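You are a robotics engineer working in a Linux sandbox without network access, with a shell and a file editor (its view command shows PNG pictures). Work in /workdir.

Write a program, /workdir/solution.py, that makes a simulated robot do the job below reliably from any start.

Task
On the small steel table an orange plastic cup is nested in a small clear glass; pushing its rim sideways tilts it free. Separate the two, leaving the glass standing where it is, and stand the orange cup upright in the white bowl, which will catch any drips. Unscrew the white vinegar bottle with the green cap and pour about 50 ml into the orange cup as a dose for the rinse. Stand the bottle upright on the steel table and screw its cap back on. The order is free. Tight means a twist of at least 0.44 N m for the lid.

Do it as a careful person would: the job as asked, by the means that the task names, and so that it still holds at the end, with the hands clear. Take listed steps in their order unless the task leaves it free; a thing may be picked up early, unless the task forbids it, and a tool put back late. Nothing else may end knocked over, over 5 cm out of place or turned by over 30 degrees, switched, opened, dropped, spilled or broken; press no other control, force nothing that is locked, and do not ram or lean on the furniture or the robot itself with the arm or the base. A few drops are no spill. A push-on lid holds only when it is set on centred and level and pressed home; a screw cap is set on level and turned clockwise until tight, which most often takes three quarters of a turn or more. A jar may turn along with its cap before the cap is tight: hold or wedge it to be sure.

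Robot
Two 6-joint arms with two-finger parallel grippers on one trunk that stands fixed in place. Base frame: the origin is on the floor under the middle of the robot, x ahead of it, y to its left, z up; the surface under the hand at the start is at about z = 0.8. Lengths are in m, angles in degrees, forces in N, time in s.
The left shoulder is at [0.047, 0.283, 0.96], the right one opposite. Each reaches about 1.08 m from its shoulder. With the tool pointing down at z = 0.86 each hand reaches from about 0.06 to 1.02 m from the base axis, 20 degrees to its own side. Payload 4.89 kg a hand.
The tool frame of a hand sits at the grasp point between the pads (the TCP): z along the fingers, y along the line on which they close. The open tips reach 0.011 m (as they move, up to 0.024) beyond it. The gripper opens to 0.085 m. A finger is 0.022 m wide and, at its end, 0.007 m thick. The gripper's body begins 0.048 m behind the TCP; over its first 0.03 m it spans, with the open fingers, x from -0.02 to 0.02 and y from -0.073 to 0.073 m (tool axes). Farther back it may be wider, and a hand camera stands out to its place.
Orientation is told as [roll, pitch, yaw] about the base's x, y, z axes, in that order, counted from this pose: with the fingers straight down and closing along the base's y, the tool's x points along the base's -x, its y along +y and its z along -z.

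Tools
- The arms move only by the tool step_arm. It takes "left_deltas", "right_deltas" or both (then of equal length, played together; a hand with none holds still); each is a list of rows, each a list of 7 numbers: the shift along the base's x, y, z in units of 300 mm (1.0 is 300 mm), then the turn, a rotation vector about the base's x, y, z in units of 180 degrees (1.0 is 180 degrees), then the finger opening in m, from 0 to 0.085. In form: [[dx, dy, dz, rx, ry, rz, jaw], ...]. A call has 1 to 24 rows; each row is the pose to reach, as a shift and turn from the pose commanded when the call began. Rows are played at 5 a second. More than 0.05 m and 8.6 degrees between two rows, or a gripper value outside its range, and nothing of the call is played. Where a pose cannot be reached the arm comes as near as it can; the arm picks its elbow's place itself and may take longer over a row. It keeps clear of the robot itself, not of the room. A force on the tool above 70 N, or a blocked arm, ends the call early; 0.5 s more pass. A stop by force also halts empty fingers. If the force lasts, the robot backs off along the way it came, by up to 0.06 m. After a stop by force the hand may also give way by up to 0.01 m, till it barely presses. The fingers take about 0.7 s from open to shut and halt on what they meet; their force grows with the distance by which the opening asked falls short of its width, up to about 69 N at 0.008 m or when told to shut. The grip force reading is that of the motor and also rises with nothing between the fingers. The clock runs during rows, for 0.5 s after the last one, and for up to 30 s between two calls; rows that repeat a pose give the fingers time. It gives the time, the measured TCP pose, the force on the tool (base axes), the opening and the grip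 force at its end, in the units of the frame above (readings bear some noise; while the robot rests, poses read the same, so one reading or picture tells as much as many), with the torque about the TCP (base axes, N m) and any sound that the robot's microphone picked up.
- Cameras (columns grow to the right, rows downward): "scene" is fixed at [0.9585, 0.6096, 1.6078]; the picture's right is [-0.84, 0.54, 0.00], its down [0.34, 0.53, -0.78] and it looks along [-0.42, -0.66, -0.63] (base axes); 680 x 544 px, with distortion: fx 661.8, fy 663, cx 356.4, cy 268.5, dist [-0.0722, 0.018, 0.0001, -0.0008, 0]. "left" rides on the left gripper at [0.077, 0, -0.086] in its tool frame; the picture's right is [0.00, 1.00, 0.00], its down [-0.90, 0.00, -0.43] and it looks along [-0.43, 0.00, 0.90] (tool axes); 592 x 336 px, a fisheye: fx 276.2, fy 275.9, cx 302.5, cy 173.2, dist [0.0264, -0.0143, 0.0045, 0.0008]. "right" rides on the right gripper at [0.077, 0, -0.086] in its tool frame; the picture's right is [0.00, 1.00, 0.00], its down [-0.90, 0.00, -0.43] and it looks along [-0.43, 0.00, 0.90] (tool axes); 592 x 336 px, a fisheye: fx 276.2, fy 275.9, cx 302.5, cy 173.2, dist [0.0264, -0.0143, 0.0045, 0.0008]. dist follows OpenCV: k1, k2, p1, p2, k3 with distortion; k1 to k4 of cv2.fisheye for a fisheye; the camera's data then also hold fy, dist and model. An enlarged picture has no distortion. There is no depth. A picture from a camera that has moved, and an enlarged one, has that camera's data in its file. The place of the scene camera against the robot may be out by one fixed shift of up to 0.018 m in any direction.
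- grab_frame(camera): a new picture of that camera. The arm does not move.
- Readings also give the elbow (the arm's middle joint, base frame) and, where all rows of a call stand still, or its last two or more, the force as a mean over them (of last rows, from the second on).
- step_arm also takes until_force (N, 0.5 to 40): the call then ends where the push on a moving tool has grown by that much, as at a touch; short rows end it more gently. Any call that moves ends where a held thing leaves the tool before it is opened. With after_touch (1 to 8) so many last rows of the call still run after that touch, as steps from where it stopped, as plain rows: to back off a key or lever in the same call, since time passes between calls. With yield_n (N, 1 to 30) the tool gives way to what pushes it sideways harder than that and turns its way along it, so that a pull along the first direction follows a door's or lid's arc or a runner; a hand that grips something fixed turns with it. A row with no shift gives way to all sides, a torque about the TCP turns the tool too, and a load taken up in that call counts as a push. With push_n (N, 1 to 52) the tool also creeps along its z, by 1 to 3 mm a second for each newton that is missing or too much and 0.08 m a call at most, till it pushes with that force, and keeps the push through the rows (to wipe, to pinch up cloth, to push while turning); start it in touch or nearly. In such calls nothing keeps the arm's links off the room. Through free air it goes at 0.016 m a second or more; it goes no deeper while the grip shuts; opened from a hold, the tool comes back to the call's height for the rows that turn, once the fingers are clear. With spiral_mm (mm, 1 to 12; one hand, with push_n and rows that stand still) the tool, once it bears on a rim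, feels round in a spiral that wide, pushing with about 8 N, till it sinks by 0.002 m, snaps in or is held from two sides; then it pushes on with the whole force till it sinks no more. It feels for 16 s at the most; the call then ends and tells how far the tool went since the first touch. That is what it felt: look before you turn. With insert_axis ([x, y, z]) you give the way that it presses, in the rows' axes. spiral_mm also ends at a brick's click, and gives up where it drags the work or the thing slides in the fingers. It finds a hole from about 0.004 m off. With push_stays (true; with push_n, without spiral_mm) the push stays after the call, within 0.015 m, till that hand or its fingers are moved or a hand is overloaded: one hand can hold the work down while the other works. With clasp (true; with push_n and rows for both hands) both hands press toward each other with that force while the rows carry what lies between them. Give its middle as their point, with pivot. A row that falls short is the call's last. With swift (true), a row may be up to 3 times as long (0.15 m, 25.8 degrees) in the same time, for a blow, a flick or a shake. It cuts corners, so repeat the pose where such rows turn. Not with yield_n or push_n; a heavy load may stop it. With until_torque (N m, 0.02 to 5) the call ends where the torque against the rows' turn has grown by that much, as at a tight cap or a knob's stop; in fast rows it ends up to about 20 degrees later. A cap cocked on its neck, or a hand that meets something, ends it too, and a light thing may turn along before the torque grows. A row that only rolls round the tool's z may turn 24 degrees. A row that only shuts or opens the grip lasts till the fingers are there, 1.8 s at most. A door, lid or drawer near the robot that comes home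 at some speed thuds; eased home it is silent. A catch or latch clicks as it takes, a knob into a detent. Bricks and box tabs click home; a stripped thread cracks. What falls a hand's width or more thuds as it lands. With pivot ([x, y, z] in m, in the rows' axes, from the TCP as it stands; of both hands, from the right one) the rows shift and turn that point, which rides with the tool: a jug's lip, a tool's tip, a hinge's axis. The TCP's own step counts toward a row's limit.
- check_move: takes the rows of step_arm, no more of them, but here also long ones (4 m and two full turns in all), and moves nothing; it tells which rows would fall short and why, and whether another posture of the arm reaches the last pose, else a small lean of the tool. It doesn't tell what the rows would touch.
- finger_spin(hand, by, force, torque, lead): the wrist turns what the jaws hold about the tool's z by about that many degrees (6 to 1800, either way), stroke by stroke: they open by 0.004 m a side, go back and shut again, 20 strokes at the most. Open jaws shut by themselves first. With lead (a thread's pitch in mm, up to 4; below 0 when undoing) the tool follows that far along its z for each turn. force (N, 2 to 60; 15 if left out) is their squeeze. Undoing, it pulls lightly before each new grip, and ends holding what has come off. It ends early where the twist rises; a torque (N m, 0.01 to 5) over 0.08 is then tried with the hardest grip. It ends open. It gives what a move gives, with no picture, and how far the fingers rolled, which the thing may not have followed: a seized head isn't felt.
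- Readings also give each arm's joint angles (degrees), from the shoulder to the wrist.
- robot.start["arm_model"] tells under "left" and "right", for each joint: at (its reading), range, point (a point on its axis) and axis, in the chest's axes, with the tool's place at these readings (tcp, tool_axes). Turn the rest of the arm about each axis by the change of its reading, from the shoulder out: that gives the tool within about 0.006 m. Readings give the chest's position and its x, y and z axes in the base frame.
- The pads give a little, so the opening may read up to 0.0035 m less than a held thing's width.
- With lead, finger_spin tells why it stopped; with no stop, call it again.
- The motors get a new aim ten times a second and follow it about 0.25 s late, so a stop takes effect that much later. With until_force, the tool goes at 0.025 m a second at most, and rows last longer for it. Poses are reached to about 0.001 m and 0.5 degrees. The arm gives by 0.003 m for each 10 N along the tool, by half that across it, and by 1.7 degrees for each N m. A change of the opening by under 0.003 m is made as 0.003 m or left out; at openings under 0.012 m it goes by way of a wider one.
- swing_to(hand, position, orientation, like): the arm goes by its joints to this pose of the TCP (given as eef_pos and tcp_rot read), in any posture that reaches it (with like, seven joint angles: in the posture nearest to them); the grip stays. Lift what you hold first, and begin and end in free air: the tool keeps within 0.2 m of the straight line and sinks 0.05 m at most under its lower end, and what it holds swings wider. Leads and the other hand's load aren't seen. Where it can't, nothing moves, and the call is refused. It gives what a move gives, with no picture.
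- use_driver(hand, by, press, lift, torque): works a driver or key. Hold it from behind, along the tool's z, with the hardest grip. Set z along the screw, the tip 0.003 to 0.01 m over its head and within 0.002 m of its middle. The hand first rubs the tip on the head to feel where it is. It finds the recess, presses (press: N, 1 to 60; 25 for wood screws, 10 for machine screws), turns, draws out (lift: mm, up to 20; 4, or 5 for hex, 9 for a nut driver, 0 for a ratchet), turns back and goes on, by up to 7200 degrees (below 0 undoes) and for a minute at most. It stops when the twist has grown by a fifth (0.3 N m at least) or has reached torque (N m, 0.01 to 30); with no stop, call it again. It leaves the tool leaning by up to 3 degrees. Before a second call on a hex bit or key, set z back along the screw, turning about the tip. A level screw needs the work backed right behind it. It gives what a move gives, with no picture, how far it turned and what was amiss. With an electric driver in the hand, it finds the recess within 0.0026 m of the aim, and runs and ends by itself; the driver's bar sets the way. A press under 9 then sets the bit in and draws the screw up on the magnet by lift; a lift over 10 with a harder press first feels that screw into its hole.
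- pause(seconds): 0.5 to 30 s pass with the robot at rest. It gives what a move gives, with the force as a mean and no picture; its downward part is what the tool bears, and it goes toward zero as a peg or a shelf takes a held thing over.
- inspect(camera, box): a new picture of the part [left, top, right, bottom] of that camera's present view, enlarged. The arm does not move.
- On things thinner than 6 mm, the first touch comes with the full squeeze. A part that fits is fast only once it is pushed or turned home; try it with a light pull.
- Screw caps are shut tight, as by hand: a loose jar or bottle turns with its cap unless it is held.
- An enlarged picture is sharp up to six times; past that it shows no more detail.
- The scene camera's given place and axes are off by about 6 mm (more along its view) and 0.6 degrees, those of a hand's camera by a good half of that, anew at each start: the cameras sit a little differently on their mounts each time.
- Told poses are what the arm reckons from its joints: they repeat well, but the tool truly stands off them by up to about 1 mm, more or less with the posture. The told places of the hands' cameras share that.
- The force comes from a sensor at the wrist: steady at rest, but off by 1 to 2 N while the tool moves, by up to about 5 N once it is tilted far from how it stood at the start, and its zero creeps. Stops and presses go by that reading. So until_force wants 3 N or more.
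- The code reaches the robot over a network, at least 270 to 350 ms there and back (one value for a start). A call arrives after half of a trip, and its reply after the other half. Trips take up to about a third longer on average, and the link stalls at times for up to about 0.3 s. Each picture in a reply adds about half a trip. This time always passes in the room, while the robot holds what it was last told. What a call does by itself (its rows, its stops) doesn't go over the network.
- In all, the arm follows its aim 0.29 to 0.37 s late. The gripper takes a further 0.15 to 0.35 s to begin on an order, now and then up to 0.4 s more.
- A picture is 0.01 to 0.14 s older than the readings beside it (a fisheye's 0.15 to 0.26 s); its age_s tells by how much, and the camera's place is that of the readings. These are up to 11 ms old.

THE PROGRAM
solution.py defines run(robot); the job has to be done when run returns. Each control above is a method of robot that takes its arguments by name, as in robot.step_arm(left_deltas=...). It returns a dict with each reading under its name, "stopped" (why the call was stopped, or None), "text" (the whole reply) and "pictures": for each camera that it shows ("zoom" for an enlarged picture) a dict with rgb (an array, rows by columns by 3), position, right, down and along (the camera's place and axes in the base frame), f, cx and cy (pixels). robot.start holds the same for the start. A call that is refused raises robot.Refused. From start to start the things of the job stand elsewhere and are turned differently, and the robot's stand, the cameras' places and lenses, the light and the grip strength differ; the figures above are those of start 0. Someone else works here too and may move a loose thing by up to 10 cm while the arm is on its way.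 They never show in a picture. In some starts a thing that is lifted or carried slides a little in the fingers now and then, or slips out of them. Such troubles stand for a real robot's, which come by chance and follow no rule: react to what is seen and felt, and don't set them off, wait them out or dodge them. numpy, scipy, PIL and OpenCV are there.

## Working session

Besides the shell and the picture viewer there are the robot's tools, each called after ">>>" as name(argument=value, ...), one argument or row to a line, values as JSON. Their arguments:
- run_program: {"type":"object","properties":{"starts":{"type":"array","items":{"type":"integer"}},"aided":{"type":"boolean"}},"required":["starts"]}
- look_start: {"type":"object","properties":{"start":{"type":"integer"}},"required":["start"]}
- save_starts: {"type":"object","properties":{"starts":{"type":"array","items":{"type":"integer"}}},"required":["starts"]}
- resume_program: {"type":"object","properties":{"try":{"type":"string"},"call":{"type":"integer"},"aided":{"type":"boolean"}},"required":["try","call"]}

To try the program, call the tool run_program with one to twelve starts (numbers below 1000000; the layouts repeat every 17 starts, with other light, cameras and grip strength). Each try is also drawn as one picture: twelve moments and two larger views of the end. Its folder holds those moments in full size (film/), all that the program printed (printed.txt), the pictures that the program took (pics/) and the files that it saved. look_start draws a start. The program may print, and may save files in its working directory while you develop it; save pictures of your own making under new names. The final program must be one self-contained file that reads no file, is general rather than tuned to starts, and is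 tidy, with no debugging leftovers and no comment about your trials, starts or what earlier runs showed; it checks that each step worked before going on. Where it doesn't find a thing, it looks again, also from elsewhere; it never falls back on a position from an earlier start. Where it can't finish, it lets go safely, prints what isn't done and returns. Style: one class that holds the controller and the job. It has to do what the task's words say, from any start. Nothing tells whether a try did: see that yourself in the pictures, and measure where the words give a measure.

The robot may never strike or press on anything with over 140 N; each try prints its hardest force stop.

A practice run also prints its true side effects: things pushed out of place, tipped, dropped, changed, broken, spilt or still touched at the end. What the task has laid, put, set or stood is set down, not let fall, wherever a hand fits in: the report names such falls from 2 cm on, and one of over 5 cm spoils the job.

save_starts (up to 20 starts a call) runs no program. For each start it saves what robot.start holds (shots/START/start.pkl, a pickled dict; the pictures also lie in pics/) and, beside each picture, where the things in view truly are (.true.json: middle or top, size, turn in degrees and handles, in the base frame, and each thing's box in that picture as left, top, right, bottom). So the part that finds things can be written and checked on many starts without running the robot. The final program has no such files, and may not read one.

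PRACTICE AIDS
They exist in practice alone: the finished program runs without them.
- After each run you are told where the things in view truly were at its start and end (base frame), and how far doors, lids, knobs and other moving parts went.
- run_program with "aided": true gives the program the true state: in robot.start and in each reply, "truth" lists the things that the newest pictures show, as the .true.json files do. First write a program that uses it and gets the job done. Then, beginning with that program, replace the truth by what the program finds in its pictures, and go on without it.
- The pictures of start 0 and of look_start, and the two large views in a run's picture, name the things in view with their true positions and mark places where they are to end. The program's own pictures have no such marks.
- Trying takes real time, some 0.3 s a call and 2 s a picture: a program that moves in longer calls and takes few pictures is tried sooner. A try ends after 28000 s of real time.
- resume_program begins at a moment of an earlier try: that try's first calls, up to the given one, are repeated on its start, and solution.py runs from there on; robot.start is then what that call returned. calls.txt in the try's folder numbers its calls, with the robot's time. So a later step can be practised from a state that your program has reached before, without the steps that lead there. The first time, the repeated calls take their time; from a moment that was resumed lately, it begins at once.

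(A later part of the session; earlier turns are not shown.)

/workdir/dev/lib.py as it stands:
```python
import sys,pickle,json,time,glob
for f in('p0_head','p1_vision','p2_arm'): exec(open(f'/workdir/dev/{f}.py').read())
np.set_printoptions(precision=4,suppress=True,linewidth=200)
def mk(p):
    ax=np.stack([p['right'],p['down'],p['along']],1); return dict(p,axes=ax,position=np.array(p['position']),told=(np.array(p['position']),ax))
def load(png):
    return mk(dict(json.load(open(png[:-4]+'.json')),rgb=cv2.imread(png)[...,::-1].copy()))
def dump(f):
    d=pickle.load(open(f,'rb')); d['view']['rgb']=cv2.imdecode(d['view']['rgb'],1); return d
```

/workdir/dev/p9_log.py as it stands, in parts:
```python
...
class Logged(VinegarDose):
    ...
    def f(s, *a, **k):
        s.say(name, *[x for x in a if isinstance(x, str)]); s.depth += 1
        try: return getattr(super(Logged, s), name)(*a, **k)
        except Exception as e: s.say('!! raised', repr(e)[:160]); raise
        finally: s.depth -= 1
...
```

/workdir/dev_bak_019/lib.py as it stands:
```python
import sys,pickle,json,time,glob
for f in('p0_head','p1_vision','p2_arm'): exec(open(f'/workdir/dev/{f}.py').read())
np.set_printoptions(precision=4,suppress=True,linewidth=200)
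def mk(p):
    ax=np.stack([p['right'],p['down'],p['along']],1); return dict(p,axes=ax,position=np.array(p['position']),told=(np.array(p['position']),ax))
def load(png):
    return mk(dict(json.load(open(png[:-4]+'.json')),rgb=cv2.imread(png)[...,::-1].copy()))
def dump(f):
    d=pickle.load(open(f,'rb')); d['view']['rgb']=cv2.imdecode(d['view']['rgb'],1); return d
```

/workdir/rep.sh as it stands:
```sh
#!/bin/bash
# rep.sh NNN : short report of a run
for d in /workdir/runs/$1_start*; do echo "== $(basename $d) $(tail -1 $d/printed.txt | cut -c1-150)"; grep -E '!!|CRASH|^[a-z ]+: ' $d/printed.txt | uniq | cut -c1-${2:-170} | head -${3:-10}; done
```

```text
...................................................................................................................................................................................................................................................................................................................................................................................................................................................................................................................................................................................................................................................................................................................................................................................................................................................................................................................................................................................................................................................................................................................................................................................................................................................................................................................................................................................................................................................................................................................................................................................................................................................................................................................................................................................................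.........................................................................................................................................................................
END [] poured 51.8 t 423 calls 236 cpu 14

start 100: the program ran to its end; ended at 413 s after 222 calls; force stops 0; side effects: none; picture: runs/020_start100/film.png
truly, at the start (base frame, m): dosing cup middle [0.79, 0.19, 0.843], turned 90.0 degrees; breakfast bowl middle [0.586, -0.022, 0.827], turned -124.0 degrees; cleaning vinegar bottle middle [0.485, 0.24, 0.904], turned -146.0 degrees; ware table top [0.65, 0.08, 0.8], turned 90.0 degrees; lid middle [0.485, 0.24, 1.0], turned -146.0 degrees; stud press lever middle [0.649, -0.33, 1.089], turned to -0.0 degrees (shut 0.0, open 19.0); press ram middle [0.69, -0.33, 0.991], slid to -0.0 (shut 0.0, open 0.042); apron strap middle [0.548, -0.325, 0.862], its own corners [[0.586, -0.459, 0.861], [0.594, -0.199, 0.861], [0.523, -0.193, 0.861], [0.514, -0.451, 0.862]], 100% lying open
truly, at the end (base frame, m): dosing cup middle [0.584, -0.02, 0.839], turned 70.0 degrees; breakfast bowl middle [0.586, -0.022, 0.827], turned -124.0 degrees; cleaning vinegar bottle middle [0.481, 0.237, 0.904], turned -145.0 degrees; ware table top [0.65, 0.08, 0.8], turned 90.0 degrees; lid middle [0.481, 0.237, 1.001], turned -90.0 degrees; stud press lever middle [0.649, -0.33, 1.089], turned to -0.0 degrees (shut 0.0, open 19.0); press ram middle [0.69, -0.33, 0.991], slid to -0.0 (shut 0.0, open 0.042); apron strap middle [0.548, -0.325, 0.862], its own corners [[0.586, -0.459, 0.861], [0.594, -0.199, 0.861], [0.523, -0.193, 0.861], [0.514, -0.451, 0.862]], 100% lying open
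truly, parts that move: stud press lever turns from 0 (shut) to 19 (open) degrees: -0 at the start, -0 to -0 on the way, -0 at the end; press ram slides from 0 (shut) to 42 (open) mm: -0 at the start, -0 to -0 on the way, -0 at the end
55 r1664]    stop: stopped in row 17 (right hand): the force on the tool changed by as much as was asked; the commanded | heard: None
[210 357 r1668] tighten
[213 389 r1761]    stop: the twist at the wrist rose to the torque asked for | heard: None
[213 389 r1761]     finger_spin {'time': 389.1, 'fingers rolled': 266.0, 'strokes': 4} [0.4802, 0.2385, 1.0123] 0.052 [0.481, 0.238, 1.001] | rolled 266.0
[215 392 r1771]    see bottle right 0.02 [0.4807 0.2393 1.    ] sc 1.00 dz -0.4 err [-0.3  1.3]
[215 392 r1771] let_go right
[218 402 r1794] let_go left
.......................................................................................................................................................................................................................................................................................................................................................................................................................................................................................................................................................................................................................................................................................................................................................................................................................................................................................................................................................................................................................................................................................................................................................................................................................................................................................................................................................................................................................................................................................................................................................................................................................................................................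.....................................................................................................................................................................................................................................................................................................
END [] poured 49.4 t 413 calls 222 cpu 13

start 101: the program ran to its end; ended at 377 s after 213 calls; force stops 0; side effects: none; picture: runs/020_start101/film.png
truly, at the start (base frame, m): dosing cup middle [0.676, 0.02, 0.843], turned 90.0 degrees; breakfast bowl middle [0.458, -0.025, 0.827], turned 26.0 degrees; cleaning vinegar bottle middle [0.373, 0.116, 0.904], turned -76.0 degrees; ware table top [0.65, 0.03, 0.8], turned 90.0 degrees; lid middle [0.373, 0.116, 1.0], turned -76.0 degrees; stud press lever middle [0.649, -0.38, 1.089], turned to -0.0 degrees (shut 0.0, open 19.0); press ram middle [0.69, -0.38, 0.991], slid to -0.0 (shut 0.0, open 0.042); small glass middle [0.676, 0.02, 0.825], turned 90.0 degrees; apron strap middle [0.548, -0.375, 0.862], its own corners [[0.586, -0.509, 0.861], [0.594, -0.249, 0.861], [0.523, -0.243, 0.861], [0.514, -0.501, 0.862]], 100% lying open; breakfast cup middle [0.796, -0.046, 0.838], turned 90.0 degrees; lid middle [0.94, -0.27, 1.11], turned -100.0 degrees
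truly, at the end (base frame, m): dosing cup middle [0.459, -0.025, 0.839], turned 75.0 degrees; breakfast bowl middle [0.458, -0.025, 0.827], turned 26.0 degrees; cleaning vinegar bottle middle [0.371, 0.116, 0.904], turned -78.0 degrees; ware table top [0.65, 0.03, 0.8], turned 90.0 degrees; stud press lever middle [0.649, -0.38, 1.089], turned to -0.0 degrees (shut 0.0, open 19.0); lid middle [0.371, 0.116, 1.001], turned -133.0 degrees; press ram middle [0.69, -0.38, 0.991], slid to -0.0 (shut 0.0, open 0.042)
truly, parts that move: stud press lever turns from 0 (shut) to 19 (open) degrees: -0 at the start, -0 to -0 on the way, -0 at the end; press ram slides from 0 (shut) to 42 (open) mm: -0 at the start, -0 to -0 on the way, -0 at the end
26 r1670]    stop: stopped in row 18 (right hand): the force on the tool changed by as much as was asked; the commanded | heard: None
[203 327 r1677] tighten
[206 359 r1772]    stop: the twist at the wrist rose to the torque asked for | heard: None
[206 359 r1772]     finger_spin {'time': 359.1, 'fingers rolled': 266.0, 'strokes': 4} [0.3712, 0.1154, 1.0134] 0.0521 [0.371, 0.116, 1.001] | rolled 266.0
[208 362 r1785]    see bottle right 0.02 [0.371  0.1148 1.    ] sc 0.99 dz 0.6 err [-0.  -1.2]
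[208 362 r1785] let_go right
[209 366 r1799] let_go left
............................................................................................................................................................................................................................................................................................................................................................................................................................................................................................................................................................................................................................................................................................................................................................................................................................................................................................................................................................................................................................................................................................................................................................................................................................................................................................................................................................................................................................................................................................................................................................................................................................................................................................................................................................................................................................................................................................................................................................................
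END [] poured 51.8 t 377 calls 213 cpu 12

start 102: the program ran to its end; ended at 404 s after 223 calls; force stops 0; side effects: none; picture: runs/020_start102/film.png
truly, at the start (base frame, m): dosing cup middle [0.74, 0.16, 0.843], turned 90.0 degrees; breakfast bowl middle [0.426, 0.132, 0.827], turned -150.0 degrees; cleaning vinegar bottle middle [0.593, 0.033, 0.904], turned 105.0 degrees; stud press lever middle [0.599, -0.38, 1.089], turned to -0.0 degrees (shut 0.0, open 19.0); press ram middle [0.64, -0.38, 0.991], slid to -0.0 (shut 0.0, open 0.042); lid middle [0.593, 0.033, 1.0], turned 105.0 degrees; apron strap middle [0.498, -0.375, 0.862], its own corners [[0.536, -0.509, 0.861], [0.544, -0.249, 0.861], [0.473, -0.243, 0.861], [0.464, -0.501, 0.862]], 100% lying open; lid middle [0.89, -0.27, 1.11], turned -100.0 degrees; softener bottle middle [0.89, -0.27, 0.989], turned -100.0 degrees
truly, at the end (base frame, m): dosing cup middle [0.426, 0.132, 0.839], turned 72.0 degrees; breakfast bowl middle [0.426, 0.132, 0.827], turned -150.0 degrees; cleaning vinegar bottle middle [0.59, 0.033, 0.904], turned 112.0 degrees; ware table top [0.6, 0.03, 0.8], turned 90.0 degrees; stud press lever middle [0.599, -0.38, 1.089], turned to -0.0 degrees (shut 0.0, open 19.0); lid middle [0.59, 0.033, 1.0], turned 166.0 degrees; press ram middle [0.64, -0.38, 0.991], slid to -0.0 (shut 0.0, open 0.042); apron strap middle [0.498, -0.375, 0.862], its own corners [[0.536, -0.509, 0.861], [0.544, -0.249, 0.861], [0.473, -0.243, 0.861], [0.464, -0.501, 0.862]], 100% lying open
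truly, parts that move: stud press lever turns from 0 (shut) to 19 (open) degrees: -0 at the start, -0 to -0 on the way, -0 at the end; press ram slides from 0 (shut) to 42 (open) mm: -0 at the start, -0 to -0 on the way, -0 at the end
9 r1743]    stop: stopped in row 17 (right hand): the force on the tool changed by as much as was asked; the commanded | heard: None
[212 350 r1747] tighten
[215 383 r1827]    stop: the twist at the wrist rose to the torque asked for | heard: None
[215 383 r1827]     finger_spin {'time': 383.4, 'fingers rolled': 266.0, 'strokes': 4} [0.5929, 0.0319, 1.0127] 0.0514 [0.592, 0.032, 1.001] | rolled 266.0
[217 386 r1839]    see bottle right 0.02 [0.5933 0.032  1.    ] sc 0.96 dz -2.7 err [ 2.3 -1. ]
[217 386 r1839] let_go right
[218 391 r1851] let_go left
.......................................................................................................................................................................................................................................................................................................................................................................................................................................................................................................................................................................................................................................................................................................................................................................................................................................................................................................................................................................................................................................................................................................................................................................................................................................................................................................................................................................................................................................................................................................................................................................................................................................................................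.....................................................................................................................................................................................................................................................................................................
END [] poured 51.8 t 404 calls 223 cpu 14

start 103: the program ran to its end; ended at 399 s after 212 calls; force stops 0; side effects: none; picture: runs/020_start103/film.png
truly, at the start (base frame, m): dosing cup middle [0.74, 0.211, 0.843], turned 90.0 degrees; breakfast bowl middle [0.582, 0.14, 0.827], turned 32.0 degrees; cleaning vinegar bottle middle [0.316, 0.163, 0.904], turned 33.0 degrees; ware table top [0.6, 0.08, 0.8], turned 90.0 degrees; lid middle [0.316, 0.163, 1.0], turned 33.0 degrees; stud press lever middle [0.599, -0.33, 1.089], turned to -0.0 degrees (shut 0.0, open 19.0); press ram middle [0.64, -0.33, 0.991], slid to -0.0 (shut 0.0, open 0.042); apron strap middle [0.498, -0.325, 0.862], its own corners [[0.536, -0.459, 0.861], [0.544, -0.199, 0.861], [0.473, -0.193, 0.861], [0.464, -0.451, 0.862]], 100% lying open
truly, at the end (base frame, m): dosing cup middle [0.584, 0.141, 0.839], turned 75.0 degrees; breakfast bowl middle [0.582, 0.14, 0.827], turned 32.0 degrees; cleaning vinegar bottle middle [0.316, 0.163, 0.904], turned 26.0 degrees; ware table top [0.6, 0.08, 0.8], turned 90.0 degrees; stud press lever middle [0.599, -0.33, 1.089], turned to -0.0 degrees (shut 0.0, open 19.0); lid middle [0.316, 0.163, 1.0], turned 56.0 degrees; press ram middle [0.64, -0.33, 0.991], slid to -0.0 (shut 0.0, open 0.042); apron strap middle [0.498, -0.325, 0.862], its own corners [[0.536, -0.459, 0.861], [0.544, -0.199, 0.861], [0.473, -0.193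, 0.861], [0.464, -0.451, 0.862]], 100% lying open
truly, parts that move: stud press lever turns from 0 (shut) to 19 (open) degrees: -0 at the start, -0 to -0 on the way, -0 at the end; press ram slides from 0 (shut) to 42 (open) mm: -0 at the start, -0 to -0 on the way, -0 at the end
is held from two sides; the commanded pose is now the measured one'} [0.3164, 0.1649, 1.0162] 0.0356 [0.316, 0.164, 1.004] | rolled None
[202 346 r1824] tighten
[205 379 r1902]    stop: the twist at the wrist rose to the torque asked for | heard: None
[205 379 r1902]     finger_spin {'time': 379.4, 'fingers rolled': 257.0, 'strokes': 4} [0.3158, 0.1637, 1.0127] 0.052 [0.316, 0.164, 1.001] | rolled 257.0
[207 382 r1913]    see bottle right 0.02 [0.3173 0.1648 1.    ] sc 0.99 dz 0.8 err [1.3 1.8]
[207 382 r1913] let_go right
[208 387 r1925] let_go left
....................................................................................................................................................................................................................................................................................................................................................................................................................................................................................................................................................................................................................................................................................................................................................................................................................................................................................................................................................................................................................................................................................................................................................................................................................................................................................................................................................................................................................................................................................................................................................................................................................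........................................................................................................................................................................................................................................................................................................................................................
END [] poured 50.8 t 399 calls 212 cpu 12

start 104: the program ran to its end; ended at 412 s after 222 calls; force stops 0; side effects: none; picture: runs/020_start104/film.png
truly, at the start (base frame, m): dosing cup middle [0.74, 0.002, 0.843], turned 90.0 degrees; breakfast bowl middle [0.592, -0.169, 0.827], turned -157.0 degrees; cleaning vinegar bottle middle [0.362, -0.109, 0.904], turned -152.0 degrees; ware table top [0.6, -0.02, 0.8], turned 90.0 degrees; stud press lever middle [0.599, -0.43, 1.089], turned to -0.0 degrees (shut 0.0, open 19.0); press ram middle [0.64, -0.43, 0.991], slid to -0.0 (shut 0.0, open 0.042); lid middle [0.362, -0.109, 1.0], turned -152.0 degrees; apron strap middle [0.498, -0.425, 0.862], its own corners [[0.536, -0.559, 0.861], [0.544, -0.299, 0.861], [0.473, -0.293, 0.861], [0.464, -0.551, 0.862]], 100% lying open; lid middle [0.89, -0.32, 1.11], turned -100.0 degrees; press stud middle [0.73, -0.535, 0.863], turned 90.0 degrees
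truly, at the end (base frame, m): dosing cup middle [0.594, -0.168, 0.839], turned 74.0 degrees; breakfast bowl middle [0.592, -0.169, 0.827], turned -157.0 degrees; cleaning vinegar bottle middle [0.361, -0.109, 0.904], turned -155.0 degrees; ware table top [0.6, -0.02, 0.8], turned 90.0 degrees; lid middle [0.361, -0.109, 1.001], turned -95.0 degrees; stud press lever middle [0.599, -0.43, 1.089], turned to -0.0 degrees (shut 0.0, open 19.0); press ram middle [0.64, -0.43, 0.991], slid to -0.0 (shut 0.0, open 0.042); apron strap middle [0.498, -0.425, 0.862], its own corners [[0.536, -0.559, 0.861], [0.544, -0.299, 0.861], [0.473, -0.293, 0.861], [0.464, -0.551, 0.862]], 100% lying open
truly, parts that move: stud press lever turns from 0 (shut) to 19 (open) degrees: -0 at the start, -0 to -0 on the way, -0 at the end; press ram slides from 0 (shut) to 42 (open) mm: -0 at the start, -0 to -0 on the way, -0 at the end
1811]    stop: stopped in row 18 (right hand): the force on the tool changed by as much as was asked; the commanded | heard: None
[212 361 r1816] tighten
[215 394 r1897]    stop: the twist at the wrist rose to the torque asked for | heard: None
[215 394 r1897]     finger_spin {'time': 393.7, 'fingers rolled': 261.0, 'strokes': 4} [0.3603, -0.109, 1.013] 0.0518 [0.361, -0.109, 1.001] | rolled 261.0
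[217 397 r1908]    see bottle right 0.02 [ 0.3603 -0.1085  1.    ] sc 1.00 dz -0.2 err [-0.7  0.5]
[217 397 r1908] let_go right
[218 400 r1916] let_go left
............................................................................................................................................................................................................................................................................................................................................................................................................................................................................................................................................................................................................................................................................................................................................................................................................................................................................................................................................................................................................................................................................................................................................................................................................................................................................................................................................................................................................................................................................................................................................................................................................................................................................................................................................................................................................................................................................................................................................................................
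END [] poured 50.8 t 412 calls 222 cpu 12

start 105: the program ran to its end; ended at 381 s after 205 calls; force stops 0; side effects: none; picture: runs/020_start105/film.png
truly, at the start (base frame, m): dosing cup middle [0.79, -0.08, 0.843], turned 90.0 degrees; breakfast bowl middle [0.569, 0.072, 0.827], turned 179.0 degrees; cleaning vinegar bottle middle [0.438, 0.035, 0.904], turned -138.0 degrees; ware table top [0.65, -0.02, 0.8], turned 90.0 degrees; lid middle [0.438, 0.035, 1.0], turned -138.0 degrees; stud press lever middle [0.649, -0.43, 1.089], turned to -0.0 degrees (shut 0.0, open 19.0); press ram middle [0.69, -0.43, 0.991], slid to -0.0 (shut 0.0, open 0.042)
truly, at the end (base frame, m): dosing cup middle [0.567, 0.073, 0.839], turned 106.0 degrees; breakfast bowl middle [0.569, 0.072, 0.827], turned 179.0 degrees; cleaning vinegar bottle middle [0.439, 0.034, 0.904], turned -145.0 degrees; ware table top [0.65, -0.02, 0.8], turned 90.0 degrees; stud press lever middle [0.649, -0.43, 1.089], turned to -0.0 degrees (shut 0.0, open 19.0); lid middle [0.439, 0.034, 1.0], turned -56.0 degrees
truly, parts that move: stud press lever turns from 0 (shut) to 19 (open) degrees: -0 at the start, -0 to -0 on the way, -0 at the end; press ram slides from 0 (shut) to 42 (open) mm: -0 at the start, -0 to -0 on the way, -0 at the end
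 held from two sides; the commanded pose is now the measured one'} [0.4375, 0.0326, 1.0156] 0.0352 [0.438, 0.034, 1.004] | rolled None
[194 328 r1615] tighten
[197 360 r1706]    stop: the twist at the wrist rose to the torque asked for | heard: None
[197 360 r1706]     finger_spin {'time': 359.6, 'fingers rolled': 250.0, 'strokes': 4} [0.4399, 0.0332, 1.0125] 0.052 [0.439, 0.034, 1.001] | rolled 250.0
[199 362 r1715]    see bottle right 0.02 [0.4388 0.0317 1.    ] sc 1.00 dz 0.3 err [-0.2 -2.3]
[199 362 r1715] let_go right
[200 366 r1723] let_go left
...................................................................................................................................................................................................................................................................................................................................................................................................................................................................................................................................................................................................................................................................................................................................................................................................................................................................................................................................................................................................................................................................................................................................................................................................................................................................................................................................................................................................................................................................................................................................................................................................................................................................................................................................................................................................................................................................................................................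.........................................................
END [] poured 51.3 t 381 calls 205 cpu 11

start 106: the program ran to its end; ended at 559 s after 320 calls; force stops 0; side effects: dosing cup tipped; spilled 6 ml or g; something was spilt; picture: runs/020_start106/film.png
truly, at the start (base frame, m): dosing cup middle [0.656, 0.07, 0.843], turned 90.0 degrees; breakfast bowl middle [0.453, -0.075, 0.827], turned 96.0 degrees; cleaning vinegar bottle middle [0.281, 0.167, 0.904], turned -79.0 degrees; ware table top [0.6, 0.08, 0.8], turned 90.0 degrees; stud press lever middle [0.599, -0.33, 1.089], turned to -0.0 degrees (shut 0.0, open 19.0); press ram middle [0.64, -0.33, 0.991], slid to -0.0 (shut 0.0, open 0.042); lid middle [0.281, 0.167, 1.0], turned -79.0 degrees; apron strap middle [0.498, -0.325, 0.862], its own corners [[0.536, -0.459, 0.861], [0.544, -0.199, 0.861], [0.473, -0.193, 0.861], [0.464, -0.451, 0.862]], 100% lying open; small glass middle [0.656, 0.07, 0.825], turned 90.0 degrees; lid middle [0.89, -0.22, 1.11], turned -100.0 degrees
truly, at the end (base frame, m): dosing cup middle [0.334, -0.427, 0.887], turned 9.0 degrees; breakfast bowl middle [0.46, -0.08, 0.827], turned 82.0 degrees; cleaning vinegar bottle middle [0.506, 0.069, 0.904], turned -91.0 degrees; ware table top [0.6, 0.08, 0.8], turned 90.0 degrees; stud press lever middle [0.599, -0.33, 1.089], turned to -0.0 degrees (shut 0.0, open 19.0); press ram middle [0.64, -0.33, 0.991], slid to -0.0 (shut 0.0, open 0.042); apron strap middle [0.498, -0.325, 0.862], its own corners [[0.536, -0.459, 0.861], [0.544, -0.199, 0.861], [0.473, -0.193, 0.861], [0.464, -0.451, 0.862]], 100% lying open
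truly, parts that move: stud press lever turns from 0 (shut) to 19 (open) degrees: -0 at the start, -0 to -0 on the way, -0 at the end; press ram slides from 0 (shut) to 42 (open) mm: -0 at the start, -0 to -0 on the way, -0 at the end
431]   see cap scene None [ 0.6042 -0.0095  0.811 ] sc 0.77 dz -86.5 err [-0.8 -1.5]
[314 542 r2436] !! after {'bottle': ([0.497, 0.003, 0.993], 1, 314), 'cup': ([0.334, -0.427, 0.887], 85, 314), 'cap': ([0.605, -0.008, 0.811], 0, 314)}
[314 542 r2436] let_go right
[314 542 r2436] let_go left
[316 549 r2452]    stop: stopped in row 9 (left hand): the force on the tool changed by as much as was asked; the commanded p | heard: None
Not done: pour the dose
Not done: stand the bottle up and screw its cap tight
....................................................................................................................................................................................................................................................................................................................................................................................................................................................................................................................................................................................................................................................................................................................................................................................................................................................................................................................................................................................................................................................................................................................................................................................................................................................................................................................................................................................................................................................................................................................................................................................................................................................................................................................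........................................................................................................................................................................................................................................................
END ['stand the bottle up and screw its cap tight'] poured 16.3 t 559 calls 320 cpu 36

start 107: the program ran to its end; ended at 397 s after 206 calls; force stops 0; side effects: none; picture: runs/020_start107/film.png
truly, at the start (base frame, m): dosing cup middle [0.79, -0.105, 0.843], turned 90.0 degrees; breakfast bowl middle [0.727, 0.081, 0.827], turned 95.0 degrees; cleaning vinegar bottle middle [0.373, -0.097, 0.904], turned 19.0 degrees; ware table top [0.65, -0.02, 0.8], turned 90.0 degrees; stud press lever middle [0.649, -0.43, 1.089], turned to -0.0 degrees (shut 0.0, open 19.0); lid middle [0.373, -0.097, 1.0], turned 19.0 degrees; press ram middle [0.69, -0.43, 0.991], slid to -0.0 (shut 0.0, open 0.042); apron strap middle [0.548, -0.425, 0.862], its own corners [[0.586, -0.559, 0.861], [0.594, -0.299, 0.861], [0.523, -0.293, 0.861], [0.514, -0.551, 0.862]], 100% lying open
truly, at the end (base frame, m): dosing cup middle [0.728, 0.083, 0.839], turned 105.0 degrees; breakfast bowl middle [0.727, 0.081, 0.827], turned 95.0 degrees; cleaning vinegar bottle middle [0.374, -0.097, 0.904], turned 20.0 degrees; ware table top [0.65, -0.02, 0.8], turned 90.0 degrees; lid middle [0.374, -0.097, 1.001], turned 50.0 degrees; stud press lever middle [0.649, -0.43, 1.089], turned to -0.0 degrees (shut 0.0, open 19.0)
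truly, parts that move: stud press lever turns from 0 (shut) to 19 (open) degrees: -0 at the start, -0 to -0 on the way, -0 at the end; press ram slides from 0 (shut) to 42 (open) mm: -0 at the start, -0 to -0 on the way, -0 at the end
57]    stop: stopped in row 18 (right hand): the force on the tool changed by as much as was asked; the commanded | heard: None
[196 346 r1561] tighten
[199 378 r1633]    stop: the twist at the wrist rose to the torque asked for | heard: None
[199 378 r1633]     finger_spin {'time': 378.4, 'fingers rolled': 262.0, 'strokes': 4} [0.3735, -0.0972, 1.0122] 0.0519 [0.374, -0.097, 1.001] | rolled 262.0
[201 381 r1643]    see bottle right 0.02 [ 0.3742 -0.0974  1.    ] sc 0.98 dz -1.4 err [ 0.2 -0.4]
[201 381 r1643] let_go right
[202 385 r1651] let_go left
.......................................................................................................................................................................................................................................................................................................................................................................................................................................................................................................................................................................................................................................................................................................................................................................................................................................................................................................................................................................................................................................................................................................................................................................................................................................................................................................................................................................................................................................................................................................................................................................................................................................................................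.....................................................................................................................................................................................................................................................................................................
END [] poured 53.8 t 396 calls 206 cpu 11

start 108: the program ran to its end; ended at 416 s after 227 calls; force stops 0; side effects: none; picture: runs/020_start108/film.png
truly, at the start (base frame, m): dosing cup middle [0.739, 0.07, 0.843], turned 90.0 degrees; breakfast bowl middle [0.433, 0.203, 0.827], turned 15.0 degrees; cleaning vinegar bottle middle [0.477, 0.018, 0.904], turned -10.0 degrees; ware table top [0.65, 0.08, 0.8], turned 90.0 degrees; stud press lever middle [0.649, -0.33, 1.089], turned to -0.0 degrees (shut 0.0, open 19.0); lid middle [0.477, 0.018, 1.0], turned -10.0 degrees; press ram middle [0.69, -0.33, 0.991], slid to -0.0 (shut 0.0, open 0.042); apron strap middle [0.548, -0.325, 0.862], its own corners [[0.586, -0.459, 0.861], [0.594, -0.199, 0.861], [0.523, -0.193, 0.861], [0.514, -0.451, 0.862]], 100% lying open; lid middle [0.94, -0.22, 1.11], turned -100.0 degrees
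truly, at the end (base frame, m): dosing cup middle [0.433, 0.203, 0.839], turned 105.0 degrees; breakfast bowl middle [0.433, 0.203, 0.827], turned 15.0 degrees; cleaning vinegar bottle middle [0.482, 0.022, 0.904], turned -5.0 degrees; ware table top [0.65, 0.08, 0.8], turned 90.0 degrees; stud press lever middle [0.649, -0.33, 1.089], turned to -0.0 degrees (shut 0.0, open 19.0); lid middle [0.482, 0.022, 1.001], turned -100.0 degrees; press ram middle [0.69, -0.33, 0.991], slid to -0.0 (shut 0.0, open 0.042); apron strap middle [0.548, -0.325, 0.862], its own corners [[0.586, -0.459, 0.861], [0.594, -0.199, 0.861], [0.523, -0.193, 0.861], [0.514, -0.451, 0.862]], 100% lying open
truly, parts that move: stud press lever turns from 0 (shut) to 19 (open) degrees: -0 at the start, -0 to -0 on the way, -0 at the end; press ram slides from 0 (shut) to 42 (open) mm: -0 at the start, -0 to -0 on the way, -0 at the end
s held from two sides; the commanded pose is now the measured one'} [0.4815, 0.0209, 1.0129] 0.0348 [0.482, 0.022, 1.004] | rolled None
[217 366 r1865] tighten
[220 398 r1943]    stop: the twist at the wrist rose to the torque asked for | heard: None
[220 398 r1943]     finger_spin {'time': 397.7, 'fingers rolled': 261.0, 'strokes': 4} [0.4821, 0.0219, 1.0124] 0.0514 [0.482, 0.022, 1.001] | rolled 261.0
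[222 400 r1952]    see bottle right 0.02 [0.4831 0.0226 1.    ] sc 0.98 dz 1.6 err [1.1 0.6]
[222 400 r1952] let_go right
[223 405 r1961] let_go left
............................................................................................................................................................................................................................................................................................................................................................................................................................................................................................................................................................................................................................................................................................................................................................................................................................................................................................................................................................................................................................................................................................................................................................................................................................................................................................................................................................................................................................................................................................................................................................................................................................................................................................................................................................................................................................................................................................................................................................................
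END [] poured 49.9 t 416 calls 227 cpu 15
```

```bash
cd /workdir; ./rep.sh 020 200 14; echo; sed -n 28,60p runs/020_start20/printed.txt | cut -c1-200
```

```text
== 020_start100 END [] poured 49.4 t 413 calls 222 cpu 13
[78 174 r446]  !! stop: stopped in row 5 (right hand): the held thing left the tool; the commanded pose is now the measured  | heard: None
[78 174 r446]  !! raised RuntimeError('the right arm was stopped: stopped in row 5 (right hand): the held thing left the tool; the commanded pose is now the measured one')
lay cap: the right arm was stopped: stopped in row 5 (right hand): the held thing left the tool; the commanded pose is now the measured one
[78 174 r446] !! recover
[84 182 r473] !! after {'bottle': ([0.483, 0.24, 0.904], 0, 84), 'cup': ([0.584, -0.02, 0.839], 0, 84), 'cap': ([0.651, 0.153, 0.811], 0, 84)}
== 020_start101 END [] poured 51.8 t 377 calls 213 cpu 12
== 020_start102 END [] poured 51.8 t 404 calls 223 cpu 14
== 020_start103 END [] poured 50.8 t 399 calls 212 cpu 12
== 020_start104 END [] poured 50.8 t 412 calls 222 cpu 12
== 020_start105 END [] poured 51.3 t 381 calls 205 cpu 11
== 020_start106 END ['stand the bottle up and screw its cap tight'] poured 16.3 t 559 calls 320 cpu 36
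[84 184 r569]  !! raised RuntimeError('there is no clear way for the right arm')
lay cap: there is no clear way for the right arm
[84 184 r569] !! recover
[87 192 r590] !! after {'bottle': ([0.455, 0.121, 0.904], 0, 87), 'cup': ([0.453, -0.074, 0.839], 0, 87), 'cap': ([0.455, 0.121, 1.044], 0, 87)}
[88 192 r595]  !! raised RuntimeError('there is no clear way for the right arm')
lay cap: there is no clear way for the right arm
[88 192 r595] !! recover
[91 199 r612] !! after {'bottle': ([0.455, 0.121, 0.904], 0, 91), 'cup': ([0.453, -0.074, 0.839], 0, 91), 'cap': ([0.455, 0.121, 1.044], 0, 91)}
[106 240 r734]   !! slid bottle [-26.3  -0.2   2.4] tilt 0
[108 244 r746]   !! slid bottle [-1.9  1.  -1. ] tilt 3
[180 314 r1397]  !! raised RuntimeError('the cup has been moved')
pour: the cup has been moved
[180 314 r1397] !! recover
[186 333 r1499] !! moved bottle [0.425, 0.023, 0.949] [0.419, 0.018, 0.904] tilt 0 since call 185
== 020_start107 END [] poured 53.8 t 396 calls 206 cpu 11
== 020_start108 END [] poured 49.9 t 416 calls 227 cpu 15
[67 161 r499]  !! slid cap [-0.4  0.2 -4.3] tilt 0
[80 188 r572]   !! slid bottle [-4.6 -0.  -2.5] tilt 2
[199 337 r1753]   !! slid cap [-0.1  0.9 -3.2] tilt 1
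== 020_start20 END ['stand the orange cup in the bowl', 'pour the dose', 'stand the bottle up and screw its cap tight'] poured 0.0 t 86 calls 52 cpu 5
[32 56 r160]  !! glance moved bowl [0.5696 0.0727 0.853 ] [0.382 0.058 0.853]
[32 56 r160]  !! raised RuntimeError('there is no clear way for the right arm')
stand cup: there is no clear way for the right arm
[32 56 r160] !! recover
[35 60 r172] !! after {'bottle': ([0.438, 0.035, 0.904], 0, 35), 'cup': ([0.79, -0.08, 0.927], 0, 35), 'cap': ([0.438, 0.035, 1.0], 0, 35)}
[36 60 r176]  !! raised RuntimeError('there is no clear way for the right arm')
stand cup: there is no clear way for the right arm
[36 60 r176] !! recover
[39 64 r187] !! after {'bottle': ([0.438, 0.035, 0.904], 0, 39), 'cup': ([0.79, -0.08, 0.927], 0, 39), 'cap': ([0.438, 0.035, 1.0], 0, 39)}
[40 64 r191]  !! raised RuntimeError('there is no clear way for the right arm')
stand cup: there is no clear way for the right arm
[40 64 r191] !! recover
[43 68 r202] !! after {'bottle': ([0.438, 0.035, 0.904], 0, 43), 'cup': ([0.79, -0.08, 0.927], 0, 43), 'cap': ([0.438, 0.035, 1.0], 0, 43)}
[44 68 r206]  !! raised RuntimeError('there is no clear way for the right arm')
== 020_start21 END [] poured 54.8 t 412 calls 220 cpu 14
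== 020_start31 END [] poured 51.8 t 423 calls 236 cpu 14
[215 348 r1685]   !! slid cap [ 0.1 -0.7 -4.9] tilt 1

[22 42 r113]     see cup right 0.02 [ 0.7918 -0.0807  0.878 ] sc 0.73 dz 0.0 err [ 1.8 -0.7]
[24 46 r123]     see cup right 0.02 [ 0.7918 -0.0812  0.878 ] sc 0.62 dz 0.0 err [ 1.8 -1.2]
[26 49 r131]    hold cup True w 0.0603 [-0.4 -0.2 -2.4] [ 0.  0. -1.] tilt 0.0 err [ 1.8 -1.2  0. ] true tilt 0 true in tool [ 1.6 -0.6 32.6]
[26 49 r131]  free_cup right
[30 56 r154]     glass stayed 0.08399999999999996
[31 56 r157]    hold cup True w 0.0603 [ 1.3 -0.2 -3.5] [ 0.  0. -1.] tilt 0.1 err [0.7 0.2 0.4] true tilt 0 true in tool [ 1.7 -0.8 31.9]
[31 56 r157] stand_cup
[32 56 r160]    see bowl scene None [0.382 0.058 0.853] sc 0.61 dz 0.0 err [-187.  -14.]
[32 56 r160]    see bottle scene None none
[32 56 r160]  !! glance moved bowl [0.5696 0.0727 0.853 ] [0.382 0.058 0.853]
[32 56 r160]  !! raised RuntimeError('there is no clear way for the right arm')
stand cup: there is no clear way for the right arm
[32 56 r160] !! recover
[34 60 r169]   see bowl scene None [0.382 0.058 0.853] sc 0.61 dz 0.0 err [-187.  -14.]
[34 60 r169]   see bottle scene None none
[35 60 r172] !! after {'bottle': ([0.438, 0.035, 0.904], 0, 35), 'cup': ([0.79, -0.08, 0.927], 0, 35), 'cap': ([0.438, 0.035, 1.0], 0, 35)}
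[35 60 r172] stand_cup
[36 60 r175]    see bowl scene None [0.382 0.058 0.853] sc 0.61 dz 0.0 err [-187.  -14.]
[36 60 r175]    see bottle scene None none
[36 60 r176]  !! raised RuntimeError('there is no clear way for the right arm')
stand cup: there is no clear way for the right arm
[36 60 r176] !! recover
[38 64 r184]   see bowl scene None [0.382 0.058 0.853] sc 0.61 dz 0.0 err [-187.  -14.]
[38 64 r184]   see bottle scene None none
[39 64 r187] !! after {'bottle': ([0.438, 0.035, 0.904], 0, 39), 'cup': ([0.79, -0.08, 0.927], 0, 39), 'cap': ([0.438, 0.035, 1.0], 0, 39)}
[39 64 r187] stand_cup
[40 64 r191]    see bowl scene None [0.382 0.058 0.853] sc 0.60 dz 0.0 err [-187.  -14.]
[40 64 r191]    see bottle scene None none
[40 64 r191]  !! raised RuntimeError('there is no clear way for the right arm')
stand cup: there is no clear way for the right arm
[40 64 r191] !! recover
[42 68 r199]   see bowl scene None [0.382 0.058 0.853] sc 0.61 dz 0.0 err [-187.  -14.]
[42 68 r199]   see bottle scene None none
```

View /workdir/runs/020_start106/film.png

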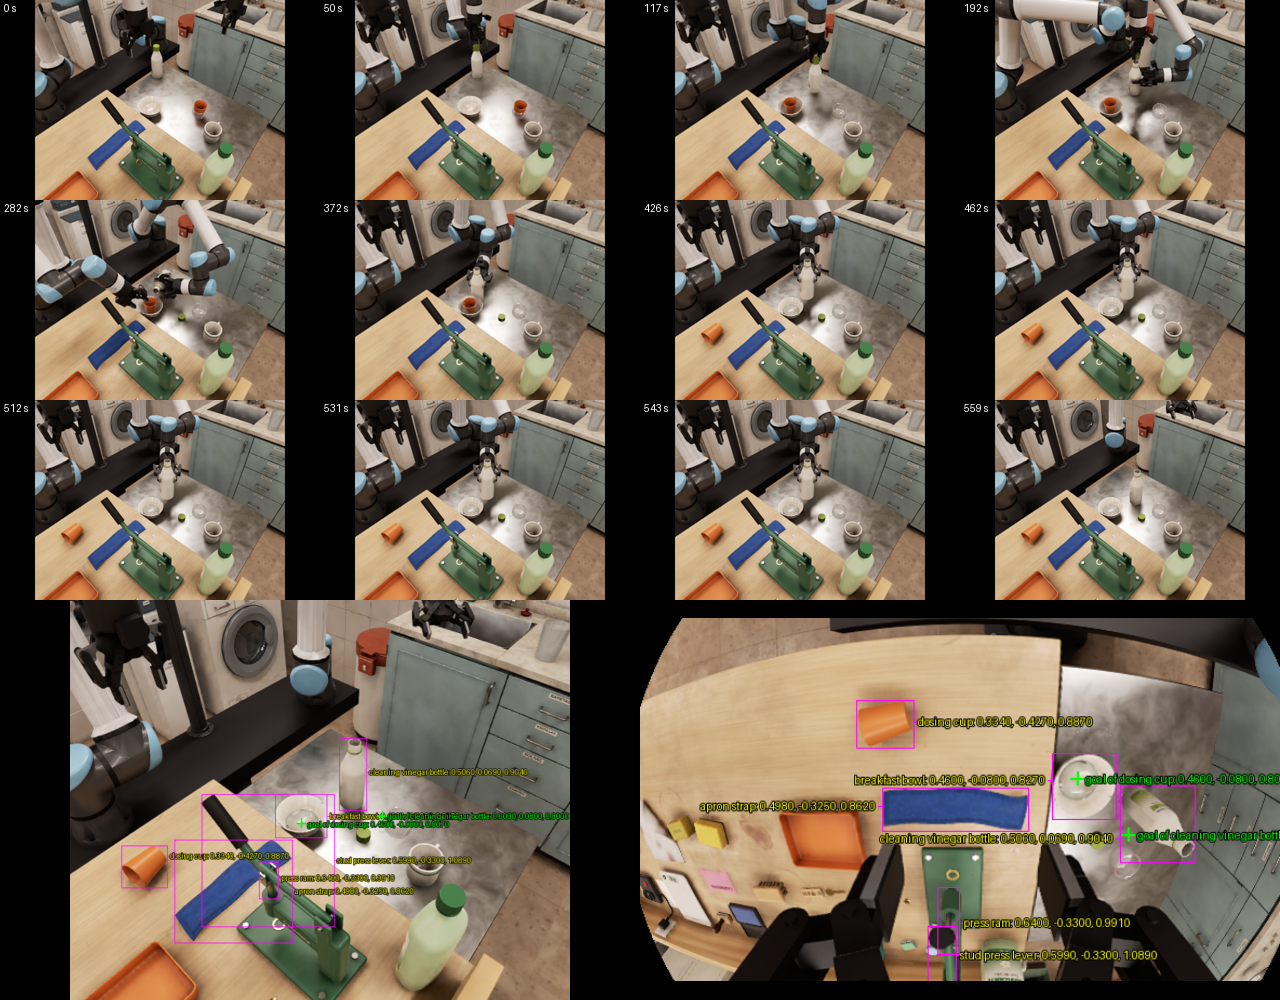

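```bash
cd /workdir; f=runs/020_start106/printed.txt; awk -F'[][ ]' '$2>=76 && $2<=125' $f | grep -v 'see .* scene' | cut -c1-190; echo ...; awk -F'[][ ]' '$2>=168 && $2<=235' $f | grep -v 'see .* scene' | cut -c1-190
```

```text
[77 151 r468]    see bottle right 0.02 [0.4546 0.1207 1.    ] sc 0.99 dz 0.5 err [-0.4 -0.3]
[80 181 r543]    stop: it has come off its thread and is still held | heard: None
[80 181 r543]     finger_spin {'time': 181.4, 'fingers rolled': -330.0, 'strokes': 3} [0.4558, 0.1209, 1.0216] 0.0356 [0.455, 0.121, 1.009] | rolled -330.0
[82 184 r557]    hold cap True w 0.0356 [-0.  -0.1 12. ] [ 0.002  0.005 -1.   ] tilt 0.0 err [ 0.8 -0.2  1. ] true tilt 0 true in tool [-0.8 -0.4 13. ]
[83 184 r562]    hold bottle True w 0.0651 [-110.    -0.6    8.6] [ 0.996  0.002 -0.085] tilt 0.0 err [-0.5 -0.4 -0. ] true tilt 0 true in tool [-6.4 -0.3 -0.9]
[83 184 r562] lay_cap
[84 184 r569]  !! raised RuntimeError('there is no clear way for the right arm')
[84 184 r569] !! recover
[87 192 r590] !! after {'bottle': ([0.455, 0.121, 0.904], 0, 87), 'cup': ([0.453, -0.074, 0.839], 0, 87), 'cap': ([0.455, 0.121, 1.044], 0, 87)}
[87 192 r590] lay_cap
[88 192 r595]  !! raised RuntimeError('there is no clear way for the right arm')
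[88 192 r595] !! recover
[91 199 r612] !! after {'bottle': ([0.455, 0.121, 0.904], 0, 91), 'cup': ([0.453, -0.074, 0.839], 0, 91), 'cap': ([0.455, 0.121, 1.044], 0, 91)}
[91 199 r612] lay_cap
[97 222 r681]    hold cap False w 0.0352 [-0.  -0.1 12. ] [ 0.002  0.005 -1.   ] tilt 0.3 err [0.7 1.3 1. ] true tilt 0 true in tool [-1.4 -0.  13. ]
[99 226 r695]    stop: stopped in row 8 (right hand): the force on the tool changed by as much as was asked; the commanded  | heard: None
[102 231 r708]    see cap right 0.02 [ 0.6046 -0.0086  0.811 ] sc 0.94 dz -2.4 err [-0.4 -0.6]
[102 231 r708] pour
[102 231 r708]  bring_bottle
[106 240 r734]     hold bottle False w 0.0651 [-110.    -0.6    8.6] [ 0.996  0.002 -0.085] tilt 0.0 err [-0.5 -0.2 26.4] true tilt 0 true in tool [-32.7  -0.5   1.5]
[106 240 r734]   !! slid bottle [-26.3  -0.2   2.4] tilt 0
[108 244 r746]     hold bottle False w 0.0640 [-110.    -0.6    8.6] [ 0.996  0.002 -0.085] tilt 0.1 err [-0.9 -1.6 28.2] true tilt 3 true in tool [-34.6   0.5   0.5]
[108 244 r746]   !! slid bottle [-1.9  1.  -1. ] tilt 3
[110 248 r755]     see cup right 0.015 [ 0.4528 -0.0741  0.874 ] sc 0.66 dz 0.0 err [-0.2 -0.1]
[112 252 r769]    hold bottle False w 0.0640 [-110.    -0.6    8.6] [ 0.996  0.002 -0.085] tilt 44.1 err [  4.3 -19.6  18.8] true tilt 46 true in tool [-33.8   0.4   0.8]
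[114 254 r776]    t 254.5 tilt 50.0 ml 0.0 fz -4.0 mean None true tilt 52
[116 256 r782]    t 256.2 tilt 53.0 ml 0.0 fz -4.2 mean None true tilt 55
[118 258 r789]    t 258.0 tilt 56.0 ml 0.0 fz -3.0 mean None true tilt 58
[120 260 r796]    t 259.9 tilt 58.9 ml 0.0 fz -4.1 mean None true tilt 61
[122 262 r803]    t 261.8 tilt 61.7 ml 0.0 fz -4.6 mean None true tilt 64
[124 264 r810]    t 263.5 tilt 64.2 ml 0.0 fz -4.0 mean None true tilt 66
...
[168 303 r1148]    t 302.7 tilt 95.9 ml 8.1 fz -3.0 mean [0.69, -2.7, -3.31] true tilt 88
[170 304 r1188]    t 304.4 tilt 96.4 ml 8.5 fz -3.5 mean None true tilt 89
[172 306 r1236]    t 306.3 tilt 96.4 ml 9.2 fz -3.6 mean [0.24, -2.73, -3.55] true tilt 89
[174 308 r1281]    t 308.3 tilt 96.4 ml 15.1 fz -3.6 mean [0.29, -2.76, -3.44] true tilt 89
[176 310 r1315]    t 310.0 tilt 97.0 ml 15.1 fz -3.3 mean None true tilt 89
[178 312 r1355]    t 311.9 tilt 97.0 ml 16.3 fz -3.5 mean [1.21, -2.2, -3.61] true tilt 89
[180 314 r1397]  !! raised RuntimeError('the cup has been moved')
[180 314 r1397] !! recover
[186 333 r1499] !! moved bottle [0.425, 0.023, 0.949] [0.419, 0.018, 0.904] tilt 0 since call 185
[188 333 r1509] !! after {'bottle': ([0.419, 0.018, 0.904], 0, 188), 'cup': ([0.455, -0.077, 0.842], 9, 188), 'cap': ([0.605, -0.008, 0.811], 0, 188)}
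[188 333 r1509] take_bottle
[189 333 r1514]  calibrate right
[190 340 r1524]  flip_wrist left
[196 357 r1564]    see bottle right 0.02 [0.4191 0.0174 0.985 ] sc 0.69 dz 0.4 err [ 0.1 -0.6]
[198 360 r1571]    see bottle right 0.02 [0.419  0.0175 0.985 ] sc 0.68 dz 0.6 err [-0.  -0.5]
[200 364 r1585]    see bottle right 0.02 [0.419  0.0175 0.985 ] sc 0.69 dz 0.6 err [-0.  -0.5]
[202 368 r1595] pour
[202 368 r1595]  bring_bottle
[206 375 r1636]     hold bottle True w 0.0649 [-109.7   -0.3   10.1] [ 0.996  0.003 -0.091] tilt 0.0 err [ 0.1  0.2 -0. ] true tilt 0 true in tool [-6.2  0.1  0.8]
[207 379 r1678]   !! moved cup [0.455, -0.077, 0.842] [0.374, -0.413, 0.888] tilt 83 since call 206
[207 379 r1678]   !! moved bowl [0.453, -0.075, 0.827] [0.46, -0.08, 0.827] tilt 0 since call 206
[207 379 r1678]   !! stop: None | heard: thud
[208 379 r1688]   !! moved cup [0.374, -0.413, 0.888] [0.348, -0.423, 0.888] tilt 84 since call 207
[208 379 r1688]     hold bottle True w 0.0645 [-110.4   -0.4    8.8] [ 0.997  0.003 -0.076] tilt 1.0 err [ 0.3 -0.4 -1. ] true tilt 0 true in tool [-5.8 -0.1  0.3]
[209 383 r1710]   !! moved cup [0.348, -0.423, 0.888] [0.334, -0.427, 0.887] tilt 85 since call 208
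[210 383 r1717]     see cup right 0.015 none
[211 383 r1724]     see cup right None none
[215 390 r1763]     hold bottle True w 0.0645 [-110.8   -0.4    9.4] [ 0.997  0.003 -0.081] tilt 0.4 err [ 0.4 -0.8 -1.1] true tilt 1 true in tool [-6.  -0.3  0. ]
[217 395 r1789]     see cup right 0.015 none
[218 395 r1796]     see cup right None none
[222 402 r1833]     hold bottle True w 0.0645 [-110.1   -0.3    8.9] [ 0.997  0.003 -0.077] tilt 0.4 err [ 0.2 -0.8 -0.8] true tilt 1 true in tool [-5.7 -0.3  0.1]
[224 407 r1851]     see cup right 0.015 none
[225 407 r1856]     see cup right None none
[229 414 r1886]     hold bottle True w 0.0645 [-110.6   -0.4    9.5] [ 0.997  0.003 -0.083] tilt 0.5 err [ 0.3 -0.8 -1.1] true tilt 1 true in tool [-5.9 -0.3 -0. ]
[231 418 r1905]     see cup right 0.015 none
[232 418 r1910]     see cup right None none
[233 423 r1925]   !! raised RuntimeError('the cup is not where it is looked for')
[233 423 r1925]  !! raised RuntimeError('the cup is not where it is looked for')
[233 423 r1925] !! recover
```

```bash
cd /workdir; d=runs/020_start106; awk -F'[][ ]' '$2>=180 && $2<=207' $d/printed.txt | grep  'scene\|glance' | cut -c1-150; grep -E '^ *(20[3-8]|18[1-7])\b' $d/calls.txt | cut -c1-200; grep -c 'hold bottle True' runs/0{19,20}_*/printed.txt | awk -F: '{s+=$2} END{print "bottle seen",s}'; for n in bottle cup cap; do echo $n; grep -c "hold $n False" runs/0{19,20}_*/printed.txt | grep -v ':0' | tr '\n' ' '; echo; done
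python3 - <<'E'
import pickle
for n in (188,202):
    s=pickle.load(open(f'/workdir/runs/020_start106/s{n}.pkl','rb')); print({k:v.round(3).tolist() for k,v in s['place'].items()}, s['aim']['left'][0].round(3), s['aim']['left'][1][:,2].round(2))
E
python3 - <<'E'
exec(open('/workdir/dev/lib.py').read())
fs=sorted(glob.glob('/workdir/runs/020_start106/d*_bottle.pkl'))[:4]+sorted(glob.glob('/workdir/runs/020_start106/d17*_gauge.pkl'))[:1]+sorted(glob.glob('/workdir/runs/020_start106/d188_recover.pkl'))
print([f[-16:] for f in fs])
cv2.imwrite('/tmp/a.png',np.hstack([cv2.resize(dump(f)['view']['rgb'],(260,260)) for f in fs])[...,::-1])
d=dump(glob.glob('/workdir/runs/020_start106/d208_bottle.pkl')[0]); print(d['pose'], d['view']['rgb'].shape, d['view']['f'])
E
```

```text
[187 333 r1505]   see cup scene None [ 0.455 -0.08   0.874] sc 0.40 dz 0.0 err [-0. -3.]
[187 333 r1505]   see bottle scene None none
[187 333 r1505]   see cap scene None [ 0.6038 -0.0084  0.811 ] sc 0.84 dz -59.8 err [-1.2 -0.4]
[189 333 r1512]    see bottle scene None [ 0.6787 -0.124   0.985 ] sc 0.58 dz -27.2 err [ 259.7 -142. ]
[189 333 r1512]    see cup scene None [ 0.455 -0.08   0.874] sc 0.41 dz 0.0 err [-0. -3.]
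[204 372 r1616]     see cup scene None [ 0.453 -0.08   0.874] sc 0.77 dz 0.0 err [-2. -3.]
181 319.9 s step_arm
182 323.3 s step_arm
183 325.6 s pause
184 327.0 s step_arm
185 329.6 s step_arm
186 332.9 s step_arm
187 333.3 s grab_frame
203 372.1 s step_arm
204 372.4 s grab_frame
205 375.2 s step_arm
206 375.6 s inspect
207 378.8 s step_arm
208 379.1 s inspect
bottle seen 138
bottle
runs/020_start106/printed.txt:3 
cup
runs/019_start21/printed.txt:2 runs/019_start22/printed.txt:1 runs/019_start28/printed.txt:1 runs/020_start21/printed.txt:2 
cap
runs/019_start29/printed.txt:1 runs/019_start31/printed.txt:5 runs/020_start105/printed.txt:1 runs/020_start106/printed.txt:1 runs/020_start31/printed.txt:1 
{'bottle': [0.428, 0.013, 0.985], 'mug': [0.777, -0.014, 0.875], 'glass': [0.656, 0.071, 0.878], 'cup': [0.453, -0.074, 0.874], 'cap': [0.605, -0.009, 0.811]} [0.519 0.075 1.009] [-0.82 -0.57 -0.09]
{'bottle': [0.419, 0.017, 0.985], 'mug': [0.777, -0.014, 0.875], 'glass': [0.656, 0.071, 0.878], 'cup': [0.453, -0.074, 0.874], 'cap': [0.605, -0.009, 0.811]} [0.419 0.017 0.91 ] [ 0.5  -0.86 -0.09]
['/d083_bottle.pkl', '/d106_bottle.pkl', '/d108_bottle.pkl', '/d112_bottle.pkl', '6/d170_gauge.pkl', 'd188_recover.pkl']
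(array([0.4971, 0.0038, 0.9988]), array([[ 0.0622, -0.7659,  0.6399],
       [-0.0683, -0.6429, -0.7629],
       [ 0.9957,  0.0037, -0.0923]])) (592, 592, 3) 556.9
```

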